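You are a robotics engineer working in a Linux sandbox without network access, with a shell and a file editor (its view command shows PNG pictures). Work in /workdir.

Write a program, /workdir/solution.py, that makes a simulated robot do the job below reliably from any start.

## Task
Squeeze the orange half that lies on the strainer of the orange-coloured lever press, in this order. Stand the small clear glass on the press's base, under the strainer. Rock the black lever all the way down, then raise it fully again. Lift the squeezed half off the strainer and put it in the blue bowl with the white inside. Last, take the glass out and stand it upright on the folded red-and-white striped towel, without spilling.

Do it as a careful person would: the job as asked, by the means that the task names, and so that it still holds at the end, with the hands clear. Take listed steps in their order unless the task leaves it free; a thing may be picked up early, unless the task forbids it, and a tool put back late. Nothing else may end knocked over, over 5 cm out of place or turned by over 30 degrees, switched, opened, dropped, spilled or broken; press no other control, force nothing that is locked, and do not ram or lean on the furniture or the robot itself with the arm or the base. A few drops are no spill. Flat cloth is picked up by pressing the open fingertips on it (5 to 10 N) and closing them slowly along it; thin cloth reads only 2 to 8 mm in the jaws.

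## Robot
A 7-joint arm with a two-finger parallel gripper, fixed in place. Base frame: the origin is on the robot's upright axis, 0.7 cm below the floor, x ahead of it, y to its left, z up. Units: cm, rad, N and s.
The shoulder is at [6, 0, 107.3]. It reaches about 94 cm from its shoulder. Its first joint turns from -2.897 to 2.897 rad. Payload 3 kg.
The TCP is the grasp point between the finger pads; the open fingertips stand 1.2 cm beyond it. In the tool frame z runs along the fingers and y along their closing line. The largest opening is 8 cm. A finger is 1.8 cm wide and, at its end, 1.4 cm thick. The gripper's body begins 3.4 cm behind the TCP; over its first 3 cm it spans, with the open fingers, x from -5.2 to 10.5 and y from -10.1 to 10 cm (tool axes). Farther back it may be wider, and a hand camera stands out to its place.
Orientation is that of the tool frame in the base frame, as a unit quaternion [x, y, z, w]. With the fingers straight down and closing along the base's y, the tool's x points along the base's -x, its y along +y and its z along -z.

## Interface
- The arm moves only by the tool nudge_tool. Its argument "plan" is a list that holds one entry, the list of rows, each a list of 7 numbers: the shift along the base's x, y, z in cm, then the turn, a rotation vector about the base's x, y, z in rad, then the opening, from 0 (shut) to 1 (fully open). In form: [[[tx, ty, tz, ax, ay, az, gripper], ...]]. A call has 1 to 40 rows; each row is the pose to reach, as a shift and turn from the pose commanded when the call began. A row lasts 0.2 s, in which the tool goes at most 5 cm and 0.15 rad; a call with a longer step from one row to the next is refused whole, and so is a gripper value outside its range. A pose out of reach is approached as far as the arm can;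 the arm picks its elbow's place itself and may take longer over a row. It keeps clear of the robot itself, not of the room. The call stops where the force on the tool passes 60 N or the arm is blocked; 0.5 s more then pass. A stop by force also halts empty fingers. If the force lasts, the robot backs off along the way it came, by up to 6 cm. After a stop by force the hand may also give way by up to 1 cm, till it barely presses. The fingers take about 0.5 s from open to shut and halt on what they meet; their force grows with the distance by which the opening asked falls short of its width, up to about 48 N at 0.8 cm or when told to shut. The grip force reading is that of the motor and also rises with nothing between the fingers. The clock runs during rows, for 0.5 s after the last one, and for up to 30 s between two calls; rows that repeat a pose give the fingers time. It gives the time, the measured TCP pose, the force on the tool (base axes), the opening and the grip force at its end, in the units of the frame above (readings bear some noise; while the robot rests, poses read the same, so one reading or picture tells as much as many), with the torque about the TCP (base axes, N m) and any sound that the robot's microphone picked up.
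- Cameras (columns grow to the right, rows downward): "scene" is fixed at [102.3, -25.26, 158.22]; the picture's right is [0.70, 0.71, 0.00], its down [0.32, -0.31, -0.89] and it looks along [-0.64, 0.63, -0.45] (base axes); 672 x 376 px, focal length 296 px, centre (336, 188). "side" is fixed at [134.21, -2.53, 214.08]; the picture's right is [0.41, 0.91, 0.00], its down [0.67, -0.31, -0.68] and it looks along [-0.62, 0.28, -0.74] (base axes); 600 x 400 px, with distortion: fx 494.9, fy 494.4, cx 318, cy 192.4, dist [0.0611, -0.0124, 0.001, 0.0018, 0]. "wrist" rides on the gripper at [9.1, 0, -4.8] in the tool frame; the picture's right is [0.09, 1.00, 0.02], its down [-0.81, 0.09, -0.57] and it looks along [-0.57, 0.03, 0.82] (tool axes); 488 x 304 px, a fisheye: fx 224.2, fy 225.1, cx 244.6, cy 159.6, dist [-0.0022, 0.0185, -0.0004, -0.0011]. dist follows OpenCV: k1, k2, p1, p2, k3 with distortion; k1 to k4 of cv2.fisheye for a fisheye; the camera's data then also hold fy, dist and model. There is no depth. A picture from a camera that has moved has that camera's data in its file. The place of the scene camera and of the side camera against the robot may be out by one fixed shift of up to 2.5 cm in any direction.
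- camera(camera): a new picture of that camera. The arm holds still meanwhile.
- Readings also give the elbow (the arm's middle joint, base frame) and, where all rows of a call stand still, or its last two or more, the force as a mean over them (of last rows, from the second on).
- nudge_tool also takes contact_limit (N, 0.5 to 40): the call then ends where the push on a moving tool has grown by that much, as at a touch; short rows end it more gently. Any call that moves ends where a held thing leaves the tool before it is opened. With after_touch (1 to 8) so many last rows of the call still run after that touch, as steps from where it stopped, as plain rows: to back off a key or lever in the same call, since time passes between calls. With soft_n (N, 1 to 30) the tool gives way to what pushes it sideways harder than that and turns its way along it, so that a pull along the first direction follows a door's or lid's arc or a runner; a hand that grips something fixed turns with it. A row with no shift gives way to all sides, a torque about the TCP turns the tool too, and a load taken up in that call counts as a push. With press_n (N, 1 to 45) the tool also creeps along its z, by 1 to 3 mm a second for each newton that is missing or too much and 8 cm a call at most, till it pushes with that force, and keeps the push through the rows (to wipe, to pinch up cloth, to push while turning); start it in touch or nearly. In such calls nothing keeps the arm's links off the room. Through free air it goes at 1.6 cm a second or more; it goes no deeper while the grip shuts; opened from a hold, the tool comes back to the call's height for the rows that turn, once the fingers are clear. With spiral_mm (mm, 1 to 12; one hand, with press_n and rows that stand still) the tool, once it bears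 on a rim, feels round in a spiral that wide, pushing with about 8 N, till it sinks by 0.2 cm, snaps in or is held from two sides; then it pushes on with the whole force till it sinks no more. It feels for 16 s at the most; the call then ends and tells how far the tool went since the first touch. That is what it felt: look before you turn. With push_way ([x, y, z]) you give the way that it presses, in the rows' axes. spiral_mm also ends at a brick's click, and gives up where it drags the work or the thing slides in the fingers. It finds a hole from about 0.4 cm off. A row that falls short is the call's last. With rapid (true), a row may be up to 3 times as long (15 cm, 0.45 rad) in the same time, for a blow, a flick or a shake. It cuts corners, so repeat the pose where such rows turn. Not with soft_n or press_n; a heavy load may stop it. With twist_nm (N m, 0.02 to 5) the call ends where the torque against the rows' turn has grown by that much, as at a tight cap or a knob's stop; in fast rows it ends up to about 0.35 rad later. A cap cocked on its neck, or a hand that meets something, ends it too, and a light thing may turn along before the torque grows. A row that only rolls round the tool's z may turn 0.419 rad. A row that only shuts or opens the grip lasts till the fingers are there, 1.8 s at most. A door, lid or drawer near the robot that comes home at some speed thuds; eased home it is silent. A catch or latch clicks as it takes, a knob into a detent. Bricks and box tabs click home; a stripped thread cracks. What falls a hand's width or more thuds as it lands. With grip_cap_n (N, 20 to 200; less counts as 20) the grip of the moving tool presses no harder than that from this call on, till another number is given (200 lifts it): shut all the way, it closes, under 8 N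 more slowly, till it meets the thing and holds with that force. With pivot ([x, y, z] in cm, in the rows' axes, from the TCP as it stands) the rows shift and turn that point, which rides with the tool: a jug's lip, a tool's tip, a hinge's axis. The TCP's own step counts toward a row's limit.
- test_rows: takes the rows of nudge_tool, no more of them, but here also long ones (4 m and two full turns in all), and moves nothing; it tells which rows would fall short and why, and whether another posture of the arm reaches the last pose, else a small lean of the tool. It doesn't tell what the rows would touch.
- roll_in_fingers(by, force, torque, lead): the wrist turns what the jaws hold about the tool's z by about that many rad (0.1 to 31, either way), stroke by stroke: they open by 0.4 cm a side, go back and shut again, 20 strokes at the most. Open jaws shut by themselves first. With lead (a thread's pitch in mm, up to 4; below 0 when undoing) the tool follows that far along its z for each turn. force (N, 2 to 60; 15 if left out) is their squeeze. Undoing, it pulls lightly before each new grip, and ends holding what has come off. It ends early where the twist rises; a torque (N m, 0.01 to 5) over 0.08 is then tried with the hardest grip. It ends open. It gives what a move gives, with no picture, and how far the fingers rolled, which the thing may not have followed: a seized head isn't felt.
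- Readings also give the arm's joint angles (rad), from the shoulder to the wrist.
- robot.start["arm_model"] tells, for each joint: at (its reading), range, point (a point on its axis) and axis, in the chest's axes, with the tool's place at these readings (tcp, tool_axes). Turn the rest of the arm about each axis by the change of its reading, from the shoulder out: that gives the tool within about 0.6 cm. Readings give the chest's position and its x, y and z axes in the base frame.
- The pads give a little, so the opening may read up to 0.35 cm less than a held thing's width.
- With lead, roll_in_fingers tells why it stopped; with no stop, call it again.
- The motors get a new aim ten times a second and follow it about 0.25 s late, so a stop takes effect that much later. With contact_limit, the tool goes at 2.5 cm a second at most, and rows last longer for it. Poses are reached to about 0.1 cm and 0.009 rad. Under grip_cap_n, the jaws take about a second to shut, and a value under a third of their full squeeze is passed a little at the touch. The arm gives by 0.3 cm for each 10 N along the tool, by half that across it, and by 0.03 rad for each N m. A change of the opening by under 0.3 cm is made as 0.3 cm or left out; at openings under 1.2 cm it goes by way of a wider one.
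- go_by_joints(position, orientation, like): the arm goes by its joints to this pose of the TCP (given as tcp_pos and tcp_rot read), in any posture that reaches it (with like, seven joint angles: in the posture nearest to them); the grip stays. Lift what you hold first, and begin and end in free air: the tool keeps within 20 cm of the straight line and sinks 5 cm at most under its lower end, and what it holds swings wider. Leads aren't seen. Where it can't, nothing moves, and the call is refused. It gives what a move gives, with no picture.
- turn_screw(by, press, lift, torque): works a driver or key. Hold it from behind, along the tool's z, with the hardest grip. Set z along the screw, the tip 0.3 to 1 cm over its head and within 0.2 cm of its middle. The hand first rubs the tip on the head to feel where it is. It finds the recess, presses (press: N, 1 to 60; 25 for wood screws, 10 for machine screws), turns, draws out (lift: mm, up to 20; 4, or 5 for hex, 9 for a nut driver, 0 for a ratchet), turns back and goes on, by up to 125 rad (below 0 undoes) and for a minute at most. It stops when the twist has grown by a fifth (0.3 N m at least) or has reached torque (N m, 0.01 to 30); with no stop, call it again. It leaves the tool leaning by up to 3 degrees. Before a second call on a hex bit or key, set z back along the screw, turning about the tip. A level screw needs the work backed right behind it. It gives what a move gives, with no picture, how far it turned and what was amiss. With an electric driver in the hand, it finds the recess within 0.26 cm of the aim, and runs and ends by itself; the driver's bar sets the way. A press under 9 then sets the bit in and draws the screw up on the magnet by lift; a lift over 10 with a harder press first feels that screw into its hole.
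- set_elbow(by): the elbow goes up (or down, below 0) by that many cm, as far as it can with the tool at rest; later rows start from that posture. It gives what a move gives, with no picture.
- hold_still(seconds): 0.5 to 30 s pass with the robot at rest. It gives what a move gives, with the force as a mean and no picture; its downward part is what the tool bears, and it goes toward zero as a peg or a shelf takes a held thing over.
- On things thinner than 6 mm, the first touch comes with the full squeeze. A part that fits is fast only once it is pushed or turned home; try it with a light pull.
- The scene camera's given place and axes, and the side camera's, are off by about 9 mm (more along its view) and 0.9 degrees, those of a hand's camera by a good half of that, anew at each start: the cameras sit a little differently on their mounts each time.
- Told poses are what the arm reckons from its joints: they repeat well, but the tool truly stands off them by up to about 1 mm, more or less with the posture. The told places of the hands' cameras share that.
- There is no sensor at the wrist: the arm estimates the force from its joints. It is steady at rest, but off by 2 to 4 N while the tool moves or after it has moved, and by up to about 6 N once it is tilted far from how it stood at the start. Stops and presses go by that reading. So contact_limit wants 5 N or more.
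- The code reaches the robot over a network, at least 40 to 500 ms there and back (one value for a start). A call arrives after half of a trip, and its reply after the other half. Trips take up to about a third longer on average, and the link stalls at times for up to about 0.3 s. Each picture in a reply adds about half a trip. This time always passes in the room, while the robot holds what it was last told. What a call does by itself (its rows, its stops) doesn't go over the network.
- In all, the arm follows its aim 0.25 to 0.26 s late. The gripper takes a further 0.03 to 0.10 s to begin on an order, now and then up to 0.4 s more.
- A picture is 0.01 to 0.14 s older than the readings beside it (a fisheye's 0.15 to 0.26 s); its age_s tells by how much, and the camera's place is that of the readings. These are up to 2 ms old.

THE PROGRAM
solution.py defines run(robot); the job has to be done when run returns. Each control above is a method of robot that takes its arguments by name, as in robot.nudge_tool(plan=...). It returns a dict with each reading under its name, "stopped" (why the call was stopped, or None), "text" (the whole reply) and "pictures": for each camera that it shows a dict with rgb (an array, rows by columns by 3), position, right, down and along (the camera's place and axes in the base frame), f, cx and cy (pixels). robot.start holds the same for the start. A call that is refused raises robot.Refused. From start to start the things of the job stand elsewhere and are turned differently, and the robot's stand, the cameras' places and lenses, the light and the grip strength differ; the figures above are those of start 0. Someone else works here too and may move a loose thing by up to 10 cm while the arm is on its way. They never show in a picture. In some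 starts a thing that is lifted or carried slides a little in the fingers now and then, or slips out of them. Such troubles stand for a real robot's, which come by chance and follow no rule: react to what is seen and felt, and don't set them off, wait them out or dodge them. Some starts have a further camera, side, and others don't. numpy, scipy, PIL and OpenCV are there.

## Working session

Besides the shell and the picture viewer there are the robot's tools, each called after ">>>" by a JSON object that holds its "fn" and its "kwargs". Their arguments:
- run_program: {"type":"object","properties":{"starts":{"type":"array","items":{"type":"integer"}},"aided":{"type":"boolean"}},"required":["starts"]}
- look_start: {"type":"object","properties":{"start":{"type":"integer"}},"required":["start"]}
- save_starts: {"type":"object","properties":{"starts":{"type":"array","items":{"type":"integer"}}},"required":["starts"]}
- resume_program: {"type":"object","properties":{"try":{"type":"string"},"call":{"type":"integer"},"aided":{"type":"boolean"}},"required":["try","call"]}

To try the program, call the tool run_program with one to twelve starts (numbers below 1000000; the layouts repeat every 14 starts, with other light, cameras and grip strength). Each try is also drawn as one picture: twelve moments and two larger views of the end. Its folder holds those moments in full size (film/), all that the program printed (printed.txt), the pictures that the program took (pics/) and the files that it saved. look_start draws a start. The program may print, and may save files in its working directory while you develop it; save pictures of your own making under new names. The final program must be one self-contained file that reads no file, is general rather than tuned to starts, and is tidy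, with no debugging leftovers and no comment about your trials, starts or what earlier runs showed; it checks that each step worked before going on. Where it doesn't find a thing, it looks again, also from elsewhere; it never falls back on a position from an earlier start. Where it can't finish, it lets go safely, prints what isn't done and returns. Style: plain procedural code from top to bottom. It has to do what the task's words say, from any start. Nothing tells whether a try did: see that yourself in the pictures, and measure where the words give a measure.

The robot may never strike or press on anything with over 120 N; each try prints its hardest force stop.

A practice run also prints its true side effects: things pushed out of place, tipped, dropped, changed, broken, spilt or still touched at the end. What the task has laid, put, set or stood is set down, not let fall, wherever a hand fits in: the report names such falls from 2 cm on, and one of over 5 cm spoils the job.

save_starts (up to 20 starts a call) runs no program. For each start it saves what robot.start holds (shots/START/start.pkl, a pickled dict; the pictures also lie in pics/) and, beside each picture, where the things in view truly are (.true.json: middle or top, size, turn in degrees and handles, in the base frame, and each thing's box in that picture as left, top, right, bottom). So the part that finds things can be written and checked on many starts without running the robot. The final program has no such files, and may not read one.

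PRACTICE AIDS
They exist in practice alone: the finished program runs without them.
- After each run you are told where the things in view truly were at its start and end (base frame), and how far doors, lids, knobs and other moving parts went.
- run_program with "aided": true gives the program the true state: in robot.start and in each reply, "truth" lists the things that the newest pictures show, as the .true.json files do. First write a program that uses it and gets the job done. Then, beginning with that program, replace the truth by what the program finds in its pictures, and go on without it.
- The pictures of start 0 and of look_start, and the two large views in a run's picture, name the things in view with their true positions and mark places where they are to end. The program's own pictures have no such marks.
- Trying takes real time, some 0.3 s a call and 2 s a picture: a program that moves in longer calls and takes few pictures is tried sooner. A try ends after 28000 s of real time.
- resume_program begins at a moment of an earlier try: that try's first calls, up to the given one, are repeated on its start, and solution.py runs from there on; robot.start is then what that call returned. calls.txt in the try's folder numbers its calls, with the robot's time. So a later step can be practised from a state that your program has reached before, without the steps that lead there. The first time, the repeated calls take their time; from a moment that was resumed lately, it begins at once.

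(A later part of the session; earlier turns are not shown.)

```bash
cd /workdir; ls dev dev/parts; cat /tmp/a.txt | tail -60; ps aux | grep fake | head
```

```text
dev:
__pycache__
build.sh
common.py
ed.py
fake.py
gl.py
harness.py
kin.py
m_scene0.png
m_scene1.png
m_side0.png
m_side1.png
m_wrist0.png
m_wrist1.png
parts
parts_v1
pics.py
rig.py
rooms.pkl
show.py
sol.py
t1.py
t10.py
t11.py
t12.py
t13.py
t14.py
t15.py
t16.py
t17.py
t18.py
t19.py
t2.py
t20.py
t21.py
t22.py
t23.py
t24.py
t3.py
t4.py
t5.py
t6.py
t7.py
t8.py
t9.py
why.py
z.png
z2.png

dev/parts:
a_head.py
b_geom.py
c_move.py
d_cam.py
e_find.py
f_survey.py
g_task.py
base 2 L 2 Stopped: I can't reach the glass 0 [5. 2.] 89 cpu 11
  opt 27 at 0.6 miss 0.0 (-1.1, 'strainer', 32) [-1.93  0.33  1.    2.2  -2.22  1.07 -0.78] way True (4.9, 'strainer', 32)
  now [-1.33  0.12  0.04  1.79  0.06  1.17 -0.79] (3.9, 'lever', 9)
base 4 L 4 Stopped: I can't reach the glass 0 [5. 1.] 88 cpu 10
  opt 0 at 2.0 miss 0.0 (-0.5, 'strainer', 29) [-0.36  0.88 -0.7   1.36 -2.36  0.29 -0.18] way True (5.3, 'strainer', 32)
  now [-1.86  0.54  1.06  1.6  -0.3   1.   -0.59] (7.7, 'trunk', 0)
base 23 L 9 Stopped: I can't reach the glass 0 [ 6. -0.] 86 cpu 8
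  opt 0 at 3.0 miss 0.0 (-0.6, 'strainer', 21) [-1.32  0.14  1.04  2.43 -2.6   0.86 -0.43] way True (6.3, 'strainer', 32)
  now [ 0.63 -0.79 -0.99  2.4  -0.53  1.01 -0.39] (5.9, 'trunk', 0)
base 28 L 0 Stopped: I can't reach the glass 0 [5. 1.] 90 cpu 11
  opt 13 at 3.0 miss 0.0 (-0.9, 'strainer', 25) [ 1.4   0.83 -0.72  1.4  -2.36  0.27 -0.2 ] way True (4.7, 'door ajar', 3)
  now [-0.33  0.4   1.15  1.79 -0.17  0.93 -0.68] (8.8, 'trunk', 0)
base 46 L 4 Stopped: I can't reach the glass 0 [5. 2.] 87 cpu 9
  opt 27 at 2.0 miss 0.0 (-0.9, 'strainer', 29) [-1.34  0.91  0.75  1.47 -2.41  0.97 -1.03] way True (4.7, 'strainer', 32)
  now [-1.92  0.46  1.09  1.72 -0.24  0.95 -0.6 ] (8.3, 'trunk', 0)
base 49 L 7 Stopped: I can't reach the glass 0 [4. 2.] 84 cpu 7
  opt 0 at 0.6 miss 0.0 (-1.0, 'strainer', 32) [-1.07  0.28  1.03  2.23 -2.49  0.84 -0.65] way True (5.1, 'strainer', 32)
  now [ 0.75 -0.03 -1.11  2.01  0.27  0.94 -0.98] (6.6, 'ledge', 20)
base 50 of 56
towel 46 L 4 Stopped: I can't reach the glass 0 [-43.  10.] 68 cpu 6
  opt 79 at 6.0 miss 0.062 (-6.0, 'counter', 7) [-0.44  1.54  0.89  0.47 -2.37  0.65 -1.58] way True (5.9, 'trunk', 0)
  now [-1.17  1.07 -0.23  0.61  0.23  0.88 -0.06] (2.9, 'ledge', 11)
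towel 55 of 56
bowl 4 L 4 Stopped: I find no way to carry it on 1 [42. -4.] 63 cpu 5
agent     3594  0.0  0.0   4320  2656 ?        S    20:50   0:00 grep fake
```

```bash
cd /workdir/dev; cat parts/a_head.py parts/b_geom.py parts/c_move.py
```

```text
"""Squeeze an orange half with a lever press, then put the half in the bowl and the glass on the towel.

Lengths are in cm and angles in rad. A pose or frame is a pair (position, matrix whose columns are the axes).
The dict `job` carries the robot, its last reading and all that has been found so far.
"""
import itertools

import cv2
import numpy as np
from scipy import ndimage, optimize
from scipy.spatial.transform import Rotation

DEG = np.pi / 180
UP = np.array([0.0, 0.0, 1.0])
ATTEMPTS = 6
FULL_OPENING, HELD_WIDTH = 8.0, 4.0

# The arm with all joints at zero, from the shoulder.
JOINT_POINTS = np.array([[0, 0, 0], [0, 0, 0], [0, 0, 31.6], [8.25, 0, 31.6], [0, 0, 70], [0, 0, 70], [-8.8, 0, 80.7]])
JOINT_AXES = np.eye(3)[[2, 1, 2, 1, 2, 1, 2]]
TCP_AT_ZERO = np.array([-8.8, 0, 90.7])
STRAIGHT_ELBOW = 0.47
# Balls that cover the arm (link, x, y, z, radius) and, in the tool's axes, the hand (x, y, z, radius).
ARM_BALLS = np.array([
    [2, 0, 0, 21, 7.5], [2, 8.25, 5.5, 31.6, 7], [3, 8.25, -5.5, 31.6, 7], [3, 0, 0, 41, 7], [4, 0, 1, 49, 7],
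    [4, 0, 7, 55, 4.5], [4, 0, 9, 62, 4.5], [4, 0, 8, 70, 6], [5, 0, 0, 70, 6], [5, -8.8, 0, 66.5, 5.7],
    [5, -8.8, 0, 72, 5.5]])
HAND_BALLS = np.array(
    [[0, y, -5.5, 2.1] for y in np.linspace(-8.3, 8.3, 9)] + [[0, y, -7.8, 3.0] for y in np.linspace(-7.4, 7.4, 5)]
    + [[0, 0, -12.8, 4.6], [0, 6, -12.3, 3], [0, -6, -12.3, 3], [10, 0, -6.1, 1.9], [6, 0, -8, 1.2], [-3.6, 0, -7, 2.3],
       [0, 4.6, 0.3, 0.9], [0, -4.6, 0.3, 0.9], [0, 5.2, -2, 1.3], [0, -5.2, -2, 1.3]])
BALL_LINKS = np.r_[ARM_BALLS[:, 0], [6] * len(HAND_BALLS)].astype(int)
BALL_POINTS = np.r_[ARM_BALLS[:, 1:4], HAND_BALLS[:, :3] + TCP_AT_ZERO]
BALL_RADII = np.r_[ARM_BALLS[:, 4], HAND_BALLS[:, 3]]

# The press in its own frame: origin on the middle of the grate, x to the right, y toward the column.
GRATE_HEIGHT, GRATE_RADIUS = 2.0, 4.9
BASE_HALF_WIDTH, BASE_FRONT, BASE_BACK, BASE_CORNER = 8.5, -21.5, 9.5, 7.0
FUNNEL_TIP, RING_TOP, RING_RADIUS = 10.8, 13.9, 5.2
HINGE = np.array([0.0, 7.8, 19.2])
LEVER_UP, LEVER_LENGTH, HANDLE_WIDTH = 62 * DEG, 28.3, 2.6
SEAT = np.array([0.0, 0.35, 13.2])
ORANGE_RADIUS = 3.55
BOWL_RADIUS, BOWL_HEIGHT, BOWL_FLOOR = 7.3, 5.8, 0.6
TOWEL_HALF, TOWEL_HEIGHT = 7.3, 1.7
# A typical glass; its radii go with its height, which is measured.
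GLASS_HEIGHT, RIM_RATIO, FOOT_RATIO = 8.9, 0.358, 0.28
# Worktops are about this high. It only seeds the measurement.
USUAL_COUNTER = 91.5


class Failure(Exception):
    """A step that can't be completed."""


# ---------------------------------------------------------------- geometry

def turn_z(angle):
    return Rotation.from_rotvec(UP * angle).as_matrix()


def heading(angle):
    return np.array([np.cos(angle), np.sin(angle), 0.0])


def azimuth(vector):
    return np.arctan2(vector[1], vector[0])


def unit(vectors):
    return vectors / (np.linalg.norm(vectors, axis=-1, keepdims=True) + 1e-9)


def to_world(frame, points):
    return frame[0] + np.asarray(points, float) @ frame[1].T


def to_local(frame, points):
    return (points - frame[0]) @ frame[1]


def at_height(point, z):
    return np.array([point[0], point[1], z])


def shifted(pose, shift):
    return pose[0] + shift, pose[1]


def facing(pose):
    return azimuth(pose[1][:, 2])


def drawn_back(pose, distance):
    return shifted(pose, -distance * heading(facing(pose)))


def apart(points, other):
    """The distance in plan."""
    return np.linalg.norm((points - other)[..., :2], axis=-1)


def aim(yaw, pitch, camera_up=False):
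    """Tool axes for fingers that point along yaw, dip by pitch and close level."""
    z = heading(yaw) * np.cos(pitch) - UP * np.sin(pitch)
    y = heading(yaw + np.pi / 2) * (-1 if camera_up else 1)
    return np.c_[np.cross(y, z), y, z]


def bearing(job, point):
    return azimuth(point - job["shoulder"])


def outside_rectangle(x, y, xs, ys, corner=0.0):
    """Signed distance to a rectangle with round corners."""
    dx = np.maximum(xs[0] - x, x - xs[1]) + corner
    dy = np.maximum(ys[0] - y, y - ys[1]) + corner
    return np.hypot(np.maximum(dx, 0), np.maximum(dy, 0)) + np.minimum(np.maximum(dx, dy), 0) - corner


def outside_base(x, y):
    return outside_rectangle(x, y, (-BASE_HALF_WIDTH, BASE_HALF_WIDTH), (BASE_FRONT, BASE_BACK), BASE_CORNER)


def on_counter(job, points):
    x, y, _ = np.moveaxis(to_local(job["room"], points), -1, 0)
    return (x > -125) & (x < 3) & (y > -1) & (y < 62)


def onto_ground(job, points):
    """The points set down on what lies under them: the counter, the press's base or the towel."""
    x, y, _ = np.moveaxis(to_local(job["press"], points), -1, 0)
    rise = np.maximum(GRATE_HEIGHT * (outside_base(x, y) < 0), TOWEL_HEIGHT * (apart(points, job["towel"]) < TOWEL_HALF))
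    return points + (job["counter"] + rise - points[..., 2])[..., None] * UP


# ---------------------------------------------------------------- planning

def link_frames(job, postures):
    """How each link is turned and shifted from the zero posture, for many postures at once."""
    turn = np.tile(np.eye(3), (len(postures), 1, 1))
    shift = np.tile(job["shoulder"], (len(postures), 1))
    turns, shifts = [], []
    for point, axis, angle in zip(JOINT_POINTS, JOINT_AXES, postures.T):
        cross = np.cross(np.eye(3), axis)
        joint = np.eye(3) + np.sin(angle)[:, None, None] * cross + (1 - np.cos(angle))[:, None, None] * (cross @ cross)
        shift = shift + turn @ point
        turn = turn @ joint
        shift = shift - turn @ point
        turns.append(turn)
        shifts.append(shift)
    return np.stack(turns, 1), np.stack(shifts, 1)


def tool_poses(job, postures):
    turns, shifts = link_frames(job, postures)
    return turns[:, 6] @ TCP_AT_ZERO + shifts[:, 6], turns[:, 6]


def reach(job, postures, positions, axes, rounds):
    """Move each posture to its pose with the least joint motion, as the arm does. Also gives how far it misses."""
    for _ in range(rounds):
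        turns, shifts = link_frames(job, postures)
        tcp = turns[:, 6] @ TCP_AT_ZERO + shifts[:, 6]
        twist = Rotation.from_matrix(axes @ turns[:, 6].transpose(0, 2, 1)).as_rotvec()
        error = np.c_[(positions - tcp) / 30, twist]
        lines = np.einsum("njab,jb->nja", turns, JOINT_AXES)
        points = np.einsum("njab,jb->nja", turns, JOINT_POINTS) + shifts
        columns = np.concatenate([np.cross(lines, tcp[:, None] - points) / 30, lines], 2)
        square = columns.transpose(0, 2, 1) @ columns + 1e-3 * np.eye(6)
        step = (columns @ np.linalg.solve(square, error[..., None]))[..., 0]
        step /= np.maximum(1, np.abs(step).max(1, keepdims=True) / 0.3)
        postures = np.clip(postures + step, job["low"], job["high"])
    return postures, np.linalg.norm(error, axis=1)


def solids(job, ignore):
    """What the arm has to keep off: (frame, x range, y range, z range, corner radius) for each."""
    def post(point, radius, height):
        return (np.asarray(point, float), np.eye(3)), (-radius, radius), (-radius, radius), (0, height), radius

    room, press = job["room"], job["press"]
    door = to_world(room, [-71, 33, 0]), room[1] @ turn_z(32 * DEG)
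    lever = to_world(press, HINGE), press[1] @ Rotation.from_rotvec([np.pi / 2 - LEVER_UP, 0, 0]).as_matrix()
    found = {
        "counter": (room, (-300, 0), (0, 70), (-90, 0), 0),
        "drawers": (room, (-300, 0), (-25, 0), (-90, -4), 0),
        "wall": (room, (-300, 20), (61, 90), (0, 150), 0),
        "half wall": (room, (-0.5, 14), (-2, 70), (-90, 25), 0),
        "ledge": (room, (-7, 20), (-6, 70), (21, 30), 0),
        "cabinet": (room, (-125, -70), (32, 70), (47, 150), 0),
        "door ajar": (door, (-48, 0), (-2, 25), (47, 150), 0),
        "trunk": post(job["shoulder"] - 40 * UP, 8.5, 43),
        "mast": post(job["shoulder"] + [-24, 17, -40], 3.5, 90),
        "mast head": post(job["shoulder"] + [-20.5, 20, 45], 9, 9),
        "base": (press, (-BASE_HALF_WIDTH, BASE_HALF_WIDTH), (BASE_FRONT, BASE_BACK), (-5, 0), BASE_CORNER),
        "column": (press, (-2.3, 2.3), (5.6, 9.6), (0, 21), 1),
        "strainer": post(to_world(press, SEAT - 1.2 * UP), RING_RADIUS, RING_TOP - SEAT[2] + 1.2),
        "plunger": (lever, (-3.4, 3.4), (-3.2, 0), (4, 11), 0),
        "lever": (lever, (-1.4, 1.4), (-1.4, 1.4), (0, LEVER_LENGTH), 1.4),
    }
    for name, radius, height in (("bowl", BOWL_RADIUS + 0.5, BOWL_HEIGHT), ("towel", 1.4 * TOWEL_HALF, TOWEL_HEIGHT),
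                                 ("glass", 4.0, GLASS_HEIGHT + 1)):
        if name in job:
            found[name] = post(job[name], radius, height)
    return [solid for name, solid in found.items() if name not in ignore]


def gaps(job, postures, ignore=()):
    """The free distance round each ball of the arm, for each posture."""
    turns, shifts = link_frames(job, postures)
    balls = np.einsum("njab,jb->nja", turns[:, BALL_LINKS], BALL_POINTS) + shifts[:, BALL_LINKS]
    nearest = np.inf
    for frame, xs, ys, zs, corner in solids(job, ignore):
        x, y, z = np.moveaxis(to_local(frame, balls), -1, 0)
        nearest = np.minimum(nearest, outside_rectangle(outside_rectangle(x, y, xs, ys, corner), z, (-np.inf, 0), zs))
    return nearest - BALL_RADII


def seed_postures(job, pose):
    """Elbow-up postures from which to look for a way to hold this pose."""
    toward = bearing(job, pose[0])
    wrist = [0.0, 1.3, 0.0]
    if pose[1][2, 0] > 0.9:
        side = np.sign(np.sin(azimuth(pose[1][:, 2]) - toward))
        wrist = [1.8 * side, 1.0, 0.5 * side]
    return [[toward + swing, lean, -swing, 2.0, *wrist] for swing, lean in ((0, 0.2), (0.9, 0.6), (-0.9, 0.6))]


def best_route(job, options, ignore=(), from_here=False, least_gap=-0.3):
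    """Of (penalty, poses) options, the one that the arm can follow with most room to spare.

    Gives its poses and the posture to begin it in, or None.
    """
    if from_here:
        options = [(penalty, [job["pose"]] + poses) for penalty, poses in options]
    starts = [(k, seed) for k, (_, poses) in enumerate(options)
              for seed in ([job["posture"]] if from_here else seed_postures(job, poses[0]))]
    which = np.array([k for k, _ in starts])
    positions = np.array([[pose[0] for pose in poses] for _, poses in options])[which]
    axes = np.array([[pose[1] for pose in poses] for _, poses in options])[which]
    first, miss = reach(job, np.array([seed for _, seed in starts]), positions[:, 0], axes[:, 0], 30)
    postures, gap = first, gaps(job, first, ignore)
    allowed = np.minimum(gap - 0.3, least_gap) if from_here else least_gap
    slack = np.minimum(first - job["low"], job["high"] - first)
    travel = np.abs(first - job["posture"]).max(1)
    for leg in range(1, positions.shape[1]):
        shift = positions[:, leg] - positions[:, leg - 1]
        twist = Rotation.from_matrix(axes[:, leg] @ axes[:, leg - 1].transpose(0, 2, 1)).as_rotvec()
        steps = 1 + int(max(np.linalg.norm(shift, axis=1).max() / 3, np.linalg.norm(twist, axis=1).max() / 0.2))
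        for part in np.arange(1, steps + 1) / steps:
            before = postures
            postures, off = reach(job, postures, positions[:, leg - 1] + part * shift,
                                  Rotation.from_rotvec(part * twist).as_matrix() @ axes[:, leg - 1], 3)
            miss = np.maximum(miss, off)
            gap = np.minimum(gap, gaps(job, postures, ignore))
            slack = np.minimum(slack, np.minimum(postures - job["low"], job["high"] - postures))
            travel += np.abs(postures - before).max(1)
    cost = np.array([penalty for penalty, _ in options])[which] + 0.15 * travel
    cost += 2 * np.exp(-np.maximum(gap, -3) / 1.2).sum(1) + 4 * np.exp(-slack / 0.15).sum(1)
    cost[(miss > 0.006) | (gap < allowed).any(1)] = np.inf
    best = np.argmin(cost)
    if np.isinf(cost[best]):
        return None
    return options[which[best]][1][int(from_here):], first[best]


def free_way(job, goal):
    """Postures to pass through on the way to the goal posture, with room all along; or None."""
    def roomy(postures, margin):
        near = np.abs(postures - ends[:, None]).max(2, keepdims=True)
        return (gaps(job, postures) > np.minimum(margin, (end_gaps[:, None] - 0.3 + margin * near).min(0))).all(1)

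    def passable(froms, tos, margin):
        ways = np.linspace(*np.broadcast_arrays(froms, tos), 20)
        return roomy(ways.reshape(-1, 7), margin).reshape(20, -1).all(0)

    def length(froms, tos):
        return np.linalg.norm((tos - froms) * [1.5, 1.5, 1, 1, 0.6, 0.6, 0.4], axis=-1)

    start = job["posture"]
    ends = np.array([start, goal])
    end_gaps = gaps(job, ends)
    if passable(start, ends[1:], 4)[0]:
        return [goal]
    chance = np.random.default_rng(0)
    for spread, margin in ((0.25, 4), (0.5, 4), (0.4, 3), (0.7, 2), (0.4, 1)):
        vias = np.clip(np.linspace(start, goal, 300) + chance.normal(0, spread, (300, 7)), job["low"], job["high"])
        vias = vias[roomy(vias, margin)]
        firsts, seconds = (vias[passable(end, vias, margin)] for end in ends)
        total = length(start, firsts)[:, None] + length(firsts[:, None], seconds) + length(seconds, goal)
        a, b = np.unravel_index(np.argsort(total, axis=None)[:400], total.shape)
        good = np.flatnonzero(passable(firsts[a], seconds[b], margin))
        if len(good):
            return [firsts[a[good[0]]], seconds[b[good[0]]], goal]
    return None


# ---------------------------------------------------------------- moving

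def note(job, reading):
    job["reading"] = reading
    job["pose"] = np.array(reading["tcp_pos"], float), Rotation.from_quat(reading["tcp_rot"]).as_matrix()
    job["posture"] = np.array(reading["joint angles"], float)


def follow(job, poses, origin=None, **limits):
    """One row for each pose, counted from origin or else from where the tool is. True unless the call was stopped."""
    origin = origin or job["pose"]
    for begin in range(0, len(poses), 40):
        batch = poses[begin:begin + 40]
        rows = [np.r_[position - origin[0], Rotation.from_matrix(axes @ origin[1].T).as_rotvec(), job["grip"]].tolist()
                for position, axes in batch]
        note(job, job["robot"].nudge_tool(plan=[rows], **limits))
        if job["reading"]["stopped"]:
            return False
        origin = batch[-1]
    return True


def glide(job, goals, step=2.5, **limits):
    """Straight lines through the goal poses, eased at both ends, at up to `step` cm a row."""
    poses = []
    for start, goal in zip([job["pose"]] + goals, goals):
        shift = goal[0] - start[0]
        twist = Rotation.from_matrix(goal[1] @ start[1].T).as_rotvec()
        count = 1 + int(max(np.linalg.norm(shift) / step, np.linalg.norm(twist) / 0.1))
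        pace = np.convolve(np.ones(count), np.ones(3 if step > 1 else 1))
        for part in np.cumsum(pace) / pace.sum():
            poses.append((start[0] + part * shift, Rotation.from_rotvec(part * twist).as_matrix() @ start[1]))
    return follow(job, poses + poses[-1:], **limits)


def feel_toward(job, goal, step=0.5, limit=7):
    """Move to the goal but stop at a touch. True if it got there. A stop counts as a touch only if it repeats."""
    for attempt in range(5):
        before = job["pose"][0]
        if glide(job, [goal], step, contact_limit=limit) or np.linalg.norm(job["pose"][0] - goal[0]) < 0.15:
            return True
        if attempt and np.linalg.norm(job["pose"][0] - before) < 0.3:
            break
        step, limit = min(step, 0.25), 5
    return False


def set_grip(job, grip, **limits):
    job["grip"] = grip
    follow(job, [job["pose"]] * 6, **limits)
    return job["reading"]["opening"]


def travel(job, posture):
    """Take the empty hand through free air to another posture. True if it got there."""
    robot = job["robot"]
    way = free_way(job, posture)
    for goal in way or []:
        count = int(np.abs(goal - job["posture"]).max() / 0.9 + 0.95)
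        stops = np.linspace(job["posture"], goal, count + 1)[1:]
        for like, position, axes in zip(stops, *tool_poses(job, stops)):
            try:
                note(job, robot.go_by_joints(position=position.tolist(), like=like.tolist(),
                                             orientation=Rotation.from_matrix(axes).as_quat().tolist()))
            except robot.Refused:
                follow(job, list(zip(*tool_poses(job, np.linspace(job["posture"], like, 36)))))
            if job["reading"]["stopped"]:
                return False
    return way is not None


def begin_route(job, options, ignore=(), least_gap=-0.3):
    """Choose the best option and bring the empty hand to its first pose. Gives the option's poses, or None."""
    options = list(options)
    for _ in range(3):
        choice = best_route(job, options, ignore, least_gap=least_gap) if options else None
        if choice is None:
            break
        poses, posture = choice
        if travel(job, posture) and glide(job, poses[:1], 1):
            return poses
        options = [option for option in options if option[1][0] is not poses[0]]
    return None


def onward_route(job, options, target):
    """The poses of the best option for going on from here with something in the hand."""
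    for least_gap in (-0.3, -1.0):
        choice = best_route(job, options, (target,), True, least_gap)
        if choice:
            return choice[0]
    raise Failure("I find no way to carry it on")


def holding(job):
    return job["reading"]["opening"] > HELD_WIDTH


def carry(job, goals, step):
    """Glide with something in the hand. False if it has slipped out."""
    for goal in goals:
        if np.linalg.norm(goal[0] - job["pose"][0]) > 0.2 and not glide(job, [goal], step):
            note(job, job["robot"].hold_still(seconds=1))
            look(job)
            if not holding(job):
                return False
            feel_toward(job, goal)
    return holding(job)
```

```bash
cd /workdir/dev; cat parts/d_cam.py parts/e_find.py
```

```text
# ---------------------------------------------------------------- cameras

def project(view, points):
    """Pixel (column, row) of each point; far outside the picture where the camera can't see it."""
    x, y, z = np.moveaxis(to_local(view["frame"], points), -1, 0)
    lens, radius = view["lens"], np.hypot(x, y) + 1e-9
    angle = np.arctan2(radius, z)
    k = lens.get("dist", np.zeros(4))
    if lens.get("model") == "fisheye":
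        seen, spread = angle < 1.05, angle * np.polyval([*k[::-1], 1], angle ** 2)
    else:
        seen, spread = angle < 1.0, np.tan(angle) * np.polyval([k[1], k[0], 1], np.tan(angle) ** 2)
    pixels = np.stack([lens["cx"] + lens["f"] * spread * x / radius,
                       lens["cy"] + lens.get("fy", lens["f"]) * spread * y / radius], -1) - 0.5
    return np.where(seen[..., None], pixels, -1e4)


def sample(view, layer, points):
    """The values of a picture-sized layer where the points appear; 0 outside the picture."""
    pixels = project(view, points).astype(np.float32).reshape(-1, points.shape[-2], 2)
    values = cv2.remap(layer, pixels[..., 0], pixels[..., 1], cv2.INTER_LINEAR)
    return values.reshape(points.shape[:-1] + layer.shape[2:])


def blur(image, sigma):
    return cv2.GaussianBlur(image.astype(np.float32), (0, 0), sigma)


def ramp(value, zero, one):
    return np.clip((value - zero) / (one - zero), 0, 1).astype(np.float32)


def corrected(frame, mount):
    """A hand camera's frame, given the error of its mount (shift, then turn, in its own axes)."""
    return to_world(frame, mount[:3]), frame[1] @ Rotation.from_rotvec(mount[3:]).as_matrix()


def make_view(job, picture, on_hand):
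    """A picture with its camera, the pixels that aren't hidden by the hand, and how much each is of each colour."""
    told = np.array(picture["position"], float), np.c_[picture["right"], picture["down"], picture["along"]]
    rgb = np.asarray(picture["rgb"], np.float32)
    view = {"lens": picture, "told": told, "frame": corrected(told, job["mount"]) if on_hand else told, "rgb": rgb}
    hidden = np.zeros(rgb.shape[:2], np.uint8)
    if on_hand:
        inner = job["reading"]["opening"] / 2
        for side in (-1, 1):
            corners = [[x, side * (inner + y), z] for x in (-1.1, 1.1) for z in np.linspace(1.2, -3.4, 6)
                       for y in (0, 1.9 - 0.4 * z)]
            pixels = project(view, to_world(job["pose"], corners))
            cv2.fillConvexPoly(hidden, cv2.convexHull(pixels[pixels[:, 0] > -1e3].astype(np.int32)), 1)
        hidden = cv2.dilate(hidden, np.ones((15, 15), np.uint8))
    view["open"] = (1 - hidden).astype(np.float32)
    red, green, blue = np.moveaxis(np.log(blur(rgb, 0.6) + 6), -1, 0)
    warm, yellow = red - green, green - blue
    view["orange"] = ramp(warm, 0.15, 0.3) * ramp(yellow - 0.6 * warm, -0.03, 0.1)
    view["red"] = ramp(warm, 0.25, 0.45) * ramp(yellow - 0.5 * warm, 0.05, -0.05)
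    view["green"] = ramp(blur(warm, 1), -0.07, -0.2) * ramp(blur(yellow, 1), -0.2, -0.1) * ramp(rgb[..., 0], 130, 90)
    haze, brightness = haze_and_brightness(blur(rgb, 0.7), view["green"])
    view["white"] = ramp(np.hypot(warm, yellow - 0.06), 0.33, 0.23) * ramp(brightness, 0.3, 0.6)
    view["blue"] = ramp(blue - red, -0.3, 0.3)
    view["glassy"] = np.dstack([haze, brightness, view["open"]]).astype(np.float32)
    view["fruity"] = np.dstack([red, green, blue, view["orange"], view["open"]])
    return view


def haze_and_brightness(rgb, green):
    """The mix of colours in which the stone's grain cancels and grey haze stands out; brightness against the stone's."""
    green = cv2.erode(blur(green, 3), np.ones((21, 21), np.uint8))
    stone = green >= min(0.2, np.percentile(green, 97))
    colour = np.median(rgb[stone], 0) + 1
    grain = np.cov((rgb - blur(rgb, 5))[stone].T) + 0.02 * np.eye(3)
    mix = np.linalg.solve(grain, 1.4 * colour[1] - colour)
    return rgb @ mix / np.sqrt(mix @ grain @ mix), np.log((rgb.max(2) + 3) / colour[1])


def look(job, camera="wrist"):
    return make_view(job, job["robot"].camera(camera=camera)["pictures"][camera], camera == "wrist")


def grid(centre, half, step):
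    """A level square of points round the centre."""
    ticks = np.arange(-int(half / step), int(half / step) + 1) * step
    x, y = np.meshgrid(ticks, ticks)
    return centre + np.stack([x, y, np.zeros_like(x)], -1)


def evidence(views, layer_of, points):
    """The mean of a layer over the views that see each point."""
    total = sum(sample(view, np.dstack([layer_of(view) * view["open"], view["open"]]), points) for view in views)
    return total[..., 0] / np.maximum(total[..., 1], 1)


def match(layers, points, half, angles=(0.0,)):
    """Where templates fit grids of scores best; layers holds (scores, shape(x, y)). Gives the fit and its frame."""
    step = points[0, 1, 0] - points[0, 0, 0]
    best = -np.inf, None
    for angle in angles:
        x, y, _ = np.moveaxis(grid(np.zeros(3), half, step) @ turn_z(angle), -1, 0)
        fit = 0
        for scores, shape in layers:
            template = shape(x, y).astype(np.float32)
            fit += cv2.filter2D(scores.astype(np.float32), -1, template / np.abs(template).sum() / len(layers),
                                borderType=cv2.BORDER_CONSTANT)
        if fit.max() > best[0]:
            best = fit.max(), (points.reshape(-1, 3)[fit.argmax()], turn_z(angle))
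    return best


def inside_and_border(distance, border):
    """A template that is 1 inside a shape and -1 in a border round it."""
    return np.clip(-2 * distance, -1, 1) * (distance < border)


def grain_matches(job, views, leeway):
    """Spots of the stone's grain that two views share. Gives for each the two views' numbers and their rays to it."""
    step, patch = 0.2, 18
    wide = patch + int(leeway / step)
    points = grid(at_height(to_world(job["room"], [-55, 30, 0]), job["counter"]), 64, step)
    maps, usable = [], []
    for view in views:
        green = np.log(view["rgb"][..., 1] + 10)
        flat = sample(view, green, points)
        maps.append(blur(flat, 1) - blur(flat, 5))
        steep = apart(points, view["frame"][0]) < 1.8 * (view["frame"][0][2] - job["counter"])
        stone = sample(view, ramp(blur(view["green"], 3), 0.1, 0.3) * view["open"], points) * steep
        usable.append(cv2.blur(stone * on_counter(job, points), (2 * patch, 2 * patch)) > 0.95)
    numbers, rays = [], []
    for row, column in itertools.product(range(wide, len(points) - wide, 2 * patch), repeat=2):
        for a, b in itertools.combinations([k for k in range(len(views)) if usable[k][row, column]], 2):
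            likeness = cv2.matchTemplate(maps[b][row - wide:row + wide, column - wide:column + wide],
                                         maps[a][row - patch:row + patch, column - patch:column + patch],
                                         cv2.TM_CCOEFF_NORMED)
            if likeness.max() > 0.55:
                y, x = np.subtract(ndimage.center_of_mass(ramp(likeness / likeness.max(), 0.8, 1)), wide - patch) * step
                numbers.append((a, b))
                rays.append((to_local(views[a]["frame"], points[row, column]),
                             to_local(views[b]["frame"], points[row, column] + [x, y, 0])))
    return np.array(numbers), np.array(rays)


def calibrate(job, views):
    """Measure the counter's height and the error of the wrist camera's mount, and correct the views. True if it fits."""
    def misfit(values):
        frames = [corrected(view["told"], values[:6]) for view in views]
        eyes = np.array([frame[0] for frame in frames])[numbers]
        lines = np.einsum("nkab,nkb->nka", np.array([frame[1] for frame in frames])[numbers], rays)
        spots = eyes + lines * (values[6] - eyes[..., 2:]) / lines[..., 2:]
        return np.r_[(spots[:, 0, :2] - spots[:, 1, :2]).ravel(), 0.2 * values[:3], 10 * values[3:6]]

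    for leeway in (4.5, 1.2):
        numbers, rays = grain_matches(job, views, leeway)
        if len(rays) < 20:
            return False
        fit = optimize.least_squares(misfit, np.r_[job["mount"], job["counter"]], loss="soft_l1", f_scale=0.1, x_scale="jac")
        job["mount"], job["counter"] = fit.x[:6], fit.x[6]
        for view in views:
            view["frame"] = corrected(view["told"], job["mount"])
    job["fit"] = len(rays), np.median(np.abs(fit.fun)), np.percentile(np.abs(fit.fun), 95)
    return np.median(np.abs(fit.fun)) < 0.15


def climb(score, start, steps):
    """The best values near start, and their score. The score function takes many rows of values at once."""
    moves = np.array(list(itertools.product(*[np.arange(-2, 3) * step if step else [0] for step in steps])))
    for scale in (1, 1, 0.5, 0.25):
        tried = start + scale * moves
        scores = score(tried)
        start = tried[np.argmax(scores)]
    return start, scores.max()


# ---------------------------------------------------------------- finding things

def find_press(job, views):
    """The press's frame to a centimetre or two, from level cuts through its base, column and fruit; or None."""
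    def cut(height):
        return evidence(views, lambda view: view["orange"] - view["green"], points + height * UP)

    points = grid(at_height(job["shoulder"], job["counter"] + GRATE_HEIGHT), 115, 1.0)
    layers = [(3 * cut(0), lambda x, y: inside_and_border(outside_base(x, y), 3) * (np.hypot(x, y) > GRATE_RADIUS)),
              (0.5 * cut(9), lambda x, y: np.hypot(x, y - HINGE[1]) < 2.5),
              (0.5 * cut(15), lambda x, y: (np.hypot(x, y - HINGE[1]) < 2.5) | (np.hypot(x, y) < 3))]
    fit, frame = match(layers, points, 25, np.arange(0, 360, 4) * DEG)
    job["fit"] = fit
    return frame if fit > 0.35 else None


def find_room(job, views):
    """The frame at the corner where the counter's front edge meets the half wall, or None."""
    def corner(x, y):
        distance = np.maximum(x, -y)
        return np.clip(-distance, -1, 1) * (np.abs(distance) < 10) * (x > -100) * (y < 55)

    press = job["press"]
    points = grid(at_height(press[0], job["counter"]), 110, 1.0)
    scores = evidence(views, lambda view: 2 * view["green"] + view["orange"] + view["red"], points)
    scores = np.minimum(2 * scores, 2) - evidence(views, lambda view: view["open"], points)
    fit, frame = match([(scores, corner)], points, 102, azimuth(press[1][:, 0]) + np.arange(-45, 46, 1.5) * DEG)
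    return frame if fit > 0.25 else None


def find_towel(job, views, around, half):
    """The middle of the striped towel, on the counter, or None."""
    def square(x, y):
        return inside_and_border(outside_rectangle(x, y, (-TOWEL_HALF, TOWEL_HALF), (-TOWEL_HALF, TOWEL_HALF)) / 3, 1.1)

    points = grid(at_height(around, job["counter"] + 0.7 * TOWEL_HEIGHT), half, 0.4)
    red = evidence(views, lambda view: view["red"], points) * on_counter(job, points)
    cloth = cv2.morphologyEx(red, cv2.MORPH_CLOSE, cv2.getStructuringElement(cv2.MORPH_ELLIPSE, (9, 9)))
    scores = cloth - evidence(views, lambda view: view["green"], points)
    fit, frame = match([(scores, square)], points, 15, np.arange(0, 90, 3) * DEG)
    job["fit"] = fit
    return at_height(frame[0], job["counter"]) if fit > 0.35 else None


def find_bowl(job, views, around, half):
    """The middle of the bowl, on the counter, or None. In the plane of its rim it is a white disc in a blue ring."""
    def ring(x, y):
        out = np.hypot(x, y) - BOWL_RADIUS + 0.35
        return out * np.exp(-(out / 0.45) ** 2)

    points = grid(at_height(around, job["counter"] + BOWL_HEIGHT), half, 0.2)
    white = evidence(views, lambda view: view["white"] - view["green"], points) * on_counter(job, points)
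    layers = [(white, lambda x, y: inside_and_border(np.hypot(x, y) - BOWL_RADIUS + 0.3, 2)),
              (4 * evidence(views, lambda view: view["blue"] - 0.5, points), ring)]
    fit, frame = match(layers, points, 10)
    job["fit"] = fit
    return at_height(frame[0], job["counter"]) if fit > 0.45 else None


def press_fits(views, height, places):
    """How well the edges of the base and the grate show for each place (x, y, turn) of the press."""
    normals = np.array([heading(angle) for angle in np.arange(5, 360, 10) * DEG])
    x, front, back = BASE_HALF_WIDTH - BASE_CORNER, BASE_FRONT + BASE_CORNER, BASE_BACK - BASE_CORNER
    corners = np.where(normals > 0, [x, back, 0], [-x, front, 0]) + BASE_CORNER * normals
    sides = np.array([[side * BASE_HALF_WIDTH, y, 0] for side in (-1, 1) for y in np.linspace(front, back, 14)])
    outward = np.r_[normals, np.sign(sides) * [1, 0, 0], -normals]
    edge = np.r_[corners, sides, GRATE_RADIUS * normals]
    turns = Rotation.from_rotvec(places[:, 2:] * UP).as_matrix().transpose(0, 2, 1)
    points, outward = edge @ turns + (places * [1, 1, 0] + height * UP)[:, None], outward @ turns
    total, count = 0, 30
    for view in views:
        toward = view["frame"][0] - points
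        # The near side of the base is outlined by its lower edge, the far side by its upper one.
        sunk = np.where((toward * outward).sum(2) > 0, 1.5, 0.3) * (np.arange(len(edge)) < len(edge) - len(normals))
        span = outward * np.linalg.norm(toward, axis=2, keepdims=True) / 120
        inner, outer = (sample(view, np.dstack([blur(view["orange"], 1.2), view["open"]]),
                               points - sunk[..., None] * UP + sign * span) for sign in (-1, 1))
        seen = inner[..., 1] * outer[..., 1]
        total, count = total + (seen * (inner - outer)[..., 0]).sum(1), count + seen.sum(1)
    return total / count


def fit_press(job, views):
    """The press's frame to a millimetre or two, if it stands about where it is thought to; or None."""
    position, axes = job["press"]
    height = job["counter"] + GRATE_HEIGHT
    place = [position[0], position[1], azimuth(axes[:, 0])]
    for scale in (0.6, 0.15):
        place, fit = climb(lambda places: press_fits(views, height, places), place, scale * np.array([1, 1, 4 * DEG]))
    job["fit"] = fit
    return (at_height(place, height), turn_z(place[2])) if fit > 0.3 else None


def even_mean(totals, counts, doubt):
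    """The mean score along outlines, given by parts; less where the parts differ or little of them is seen."""
    weight = counts.sum(1) + doubt
    mean = totals.sum(1) / weight
    return mean - 0.7 * np.abs(totals - mean[:, None] * counts).sum(1) / weight


def places_round(job, around, half, step):
    places = grid(around, half, step).reshape(-1, 3)
    return onto_ground(job, places[on_counter(job, places) | (apart(places, around) < 1)])


def best_of(candidates, fits, expected, steps):
    """The candidate (x, y, ...) that fits(rows, roughly) best, refined, and its fit. The expected place is favoured."""
    def score(rows, roughly=False):
        return fits(rows, roughly) + 0.1 * ramp(apart(rows[:, :3], expected), 1.5, 0.7)

    rough = np.concatenate([score(rows, True) for rows in np.array_split(candidates, 1 + len(candidates) // 2000)])
    results = []
    for _ in range(5):
        start = candidates[np.argmax(rough)]
        results.append(climb(score, start, steps))
        rough[apart(candidates, start) < 1.2] = -1
    return max(results, key=lambda result: result[1])


def glass_outline(eye, glasses):
    """Points on the outline of each glass (x, y, z, height), and the way out from its axis at each.

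    They come in five groups of ten: the near and the far half of the rim, the foot and the two flanks.
    """
    feet, tall = glasses[:, :3], glasses[:, 3:]
    toward = eye - feet
    waist = FOOT_RATIO * tall + (RIM_RATIO - FOOT_RATIO) * toward[:, 2:]
    flank = np.arccos(np.clip(waist / (apart(eye, feet)[:, None] + 1e-6), 0, 0.9))
    level = np.r_[np.ones(20), np.zeros(10), np.tile(np.linspace(0.05, 0.8, 10), 2)]
    angle = azimuth(toward.T)[:, None] + np.r_[np.arange(-81, 270, 18) * DEG, np.zeros(30)]
    angle += flank * np.r_[np.zeros(20), np.linspace(-0.9, 0.9, 10), np.repeat([-1, 1], 10)]
    outward = np.stack([np.cos(angle), np.sin(angle), np.zeros_like(angle)], -1)
    radius = FOOT_RATIO + (RIM_RATIO - FOOT_RATIO) * level
    return feet[:, None] + tall[..., None] * (radius[:, None] * outward + level[:, None] * UP), outward


def behind_strainer(job, eye, points):
    seat = to_world(job["press"], SEAT)
    part = (seat[2] - eye[2]) / (points[..., 2:] - eye[2] + 1e-6)
    return (apart(eye + part * (points - eye), seat) < RING_RADIUS + 0.5) & (part[..., 0] > 0)


def glass_fits(job, views, glasses, leeway):
    """How clearly and evenly the outline of each glass shows. Glass is hazy over the dark stone and dims what is bright."""
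    def glassier(here, beside):
        bright = ramp(beside[..., 1], 0.4, 0.55)
        change = np.tanh((here - beside)[..., :2] / [3, -0.12])
        return (1 - bright) * change[..., 0] + bright * change[..., 1]

    total, count = 0, 0
    for view in views:
        eye = view["frame"][0]
        points, outward = glass_outline(eye, glasses)
        wall, outside = (sample(view, view["glassy"], points + out * outward) for out in (-0.07 - leeway, 0.3 + leeway))
        shows = glassier(wall, outside)
        if not leeway:
            mouth = sample(view, view["glassy"], (points - 0.5 * outward)[:, :20])
            shows[:, :20] = 0.8 * shows[:, :20] + 0.4 * glassier(wall[:, :20], mouth)
        seen = wall[..., 2] * outside[..., 2] * ~behind_strainer(job, eye, points)
        total, count = total + (seen * shows).reshape(-1, 5, 10).sum(2), count + seen.reshape(-1, 5, 10).sum(2)
    return even_mean(total, count, 6 + 3 * len(views))


def find_glass(job, views, around, half):
    """The middle of the standing glass's foot, or None. With three views or more its height is measured too."""
    step = 0.3 if half < 10 else 0.6
    feet = places_round(job, around, half, step)
    found, fit = best_of(np.c_[feet, np.full(len(feet), job["glass height"])],
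                         lambda rows, roughly: glass_fits(job, views, rows, roughly * (step - 0.3)),
                         around, [step / 3, step / 3, 0, 0.2 * (len(views) > 2)])
    job["fit"] = fit, 0
    if fit < 0.37:
        return None
    job["glass height"] = found[3]
    return found[:3]


def orange_fits(views, halves):
    """How clearly each half (x, y, z, 1 for dome up or -1 for dome down) shows: orange, with an edge all round."""
    up = halves[:, 3:]
    centres = halves[:, :3] + ORANGE_RADIUS * (up < 0) * UP
    angle = np.arange(5, 360, 10)[:, None] * DEG
    total, count = 0, 0
    for view in views:
        toward = (view["frame"][0] - centres)[:, None]
        distance = np.linalg.norm(toward, axis=2, keepdims=True)
        across = unit(np.cross(UP, toward))
        outward = unit(np.cos(angle) * across + np.sin(angle) * np.cross(toward / distance, across)
                       + ORANGE_RADIUS * toward / distance ** 2)
        on_dome = (outward[..., 2] * up > 0)[..., None]
        points = centres[:, None] + ORANGE_RADIUS * np.where(on_dome, outward, unit(outward * [1, 1, 0]))
        deep, inner, outer = (sample(view, view["fruity"], points + out * outward) for out in (-1.0, -0.35, 0.35))
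        edge = np.tanh(np.linalg.norm((inner - outer)[..., :3], axis=2) / 0.2)
        seen = inner[..., 4] * outer[..., 4]
        total = total + (seen * edge * deep[..., 3] * inner[..., 3]).reshape(-1, 6, 6).sum(2)
        count = count + seen.reshape(-1, 6, 6).sum(2)
    return even_mean(total, count, 6 + len(views))


def find_orange(job, views, around, half):
    """The point under the middle of the orange half, on the strainer, in the bowl or wherever it lies; or None."""
    feet = places_round(job, around, half, 0.4)
    for place, radius in ((to_world(job["press"], SEAT), RING_RADIUS), (job["bowl"] + BOWL_FLOOR * UP, BOWL_RADIUS)):
        feet[apart(feet, place) < radius, 2] = place[2]
    halves = np.concatenate([np.c_[feet, np.full(len(feet), up)] for up in (1, -1)])
    found, fit = best_of(halves, lambda rows, _: orange_fits(views, rows), around, [0.15, 0.15, 0, 0])
    job["fit"] = fit, found[3]
    return found[:3] if fit > 0.45 else None


def update(job, name, views, half):
    """Look for a thing up to `half` from where it was last seen and note its place. True if it was found."""
    find = {"glass": find_glass, "towel": find_towel, "bowl": find_bowl, "orange": find_orange}[name]
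    place = find(job, views, job[name], half)
    if place is not None:
        job[name] = place
    return place is not None
```

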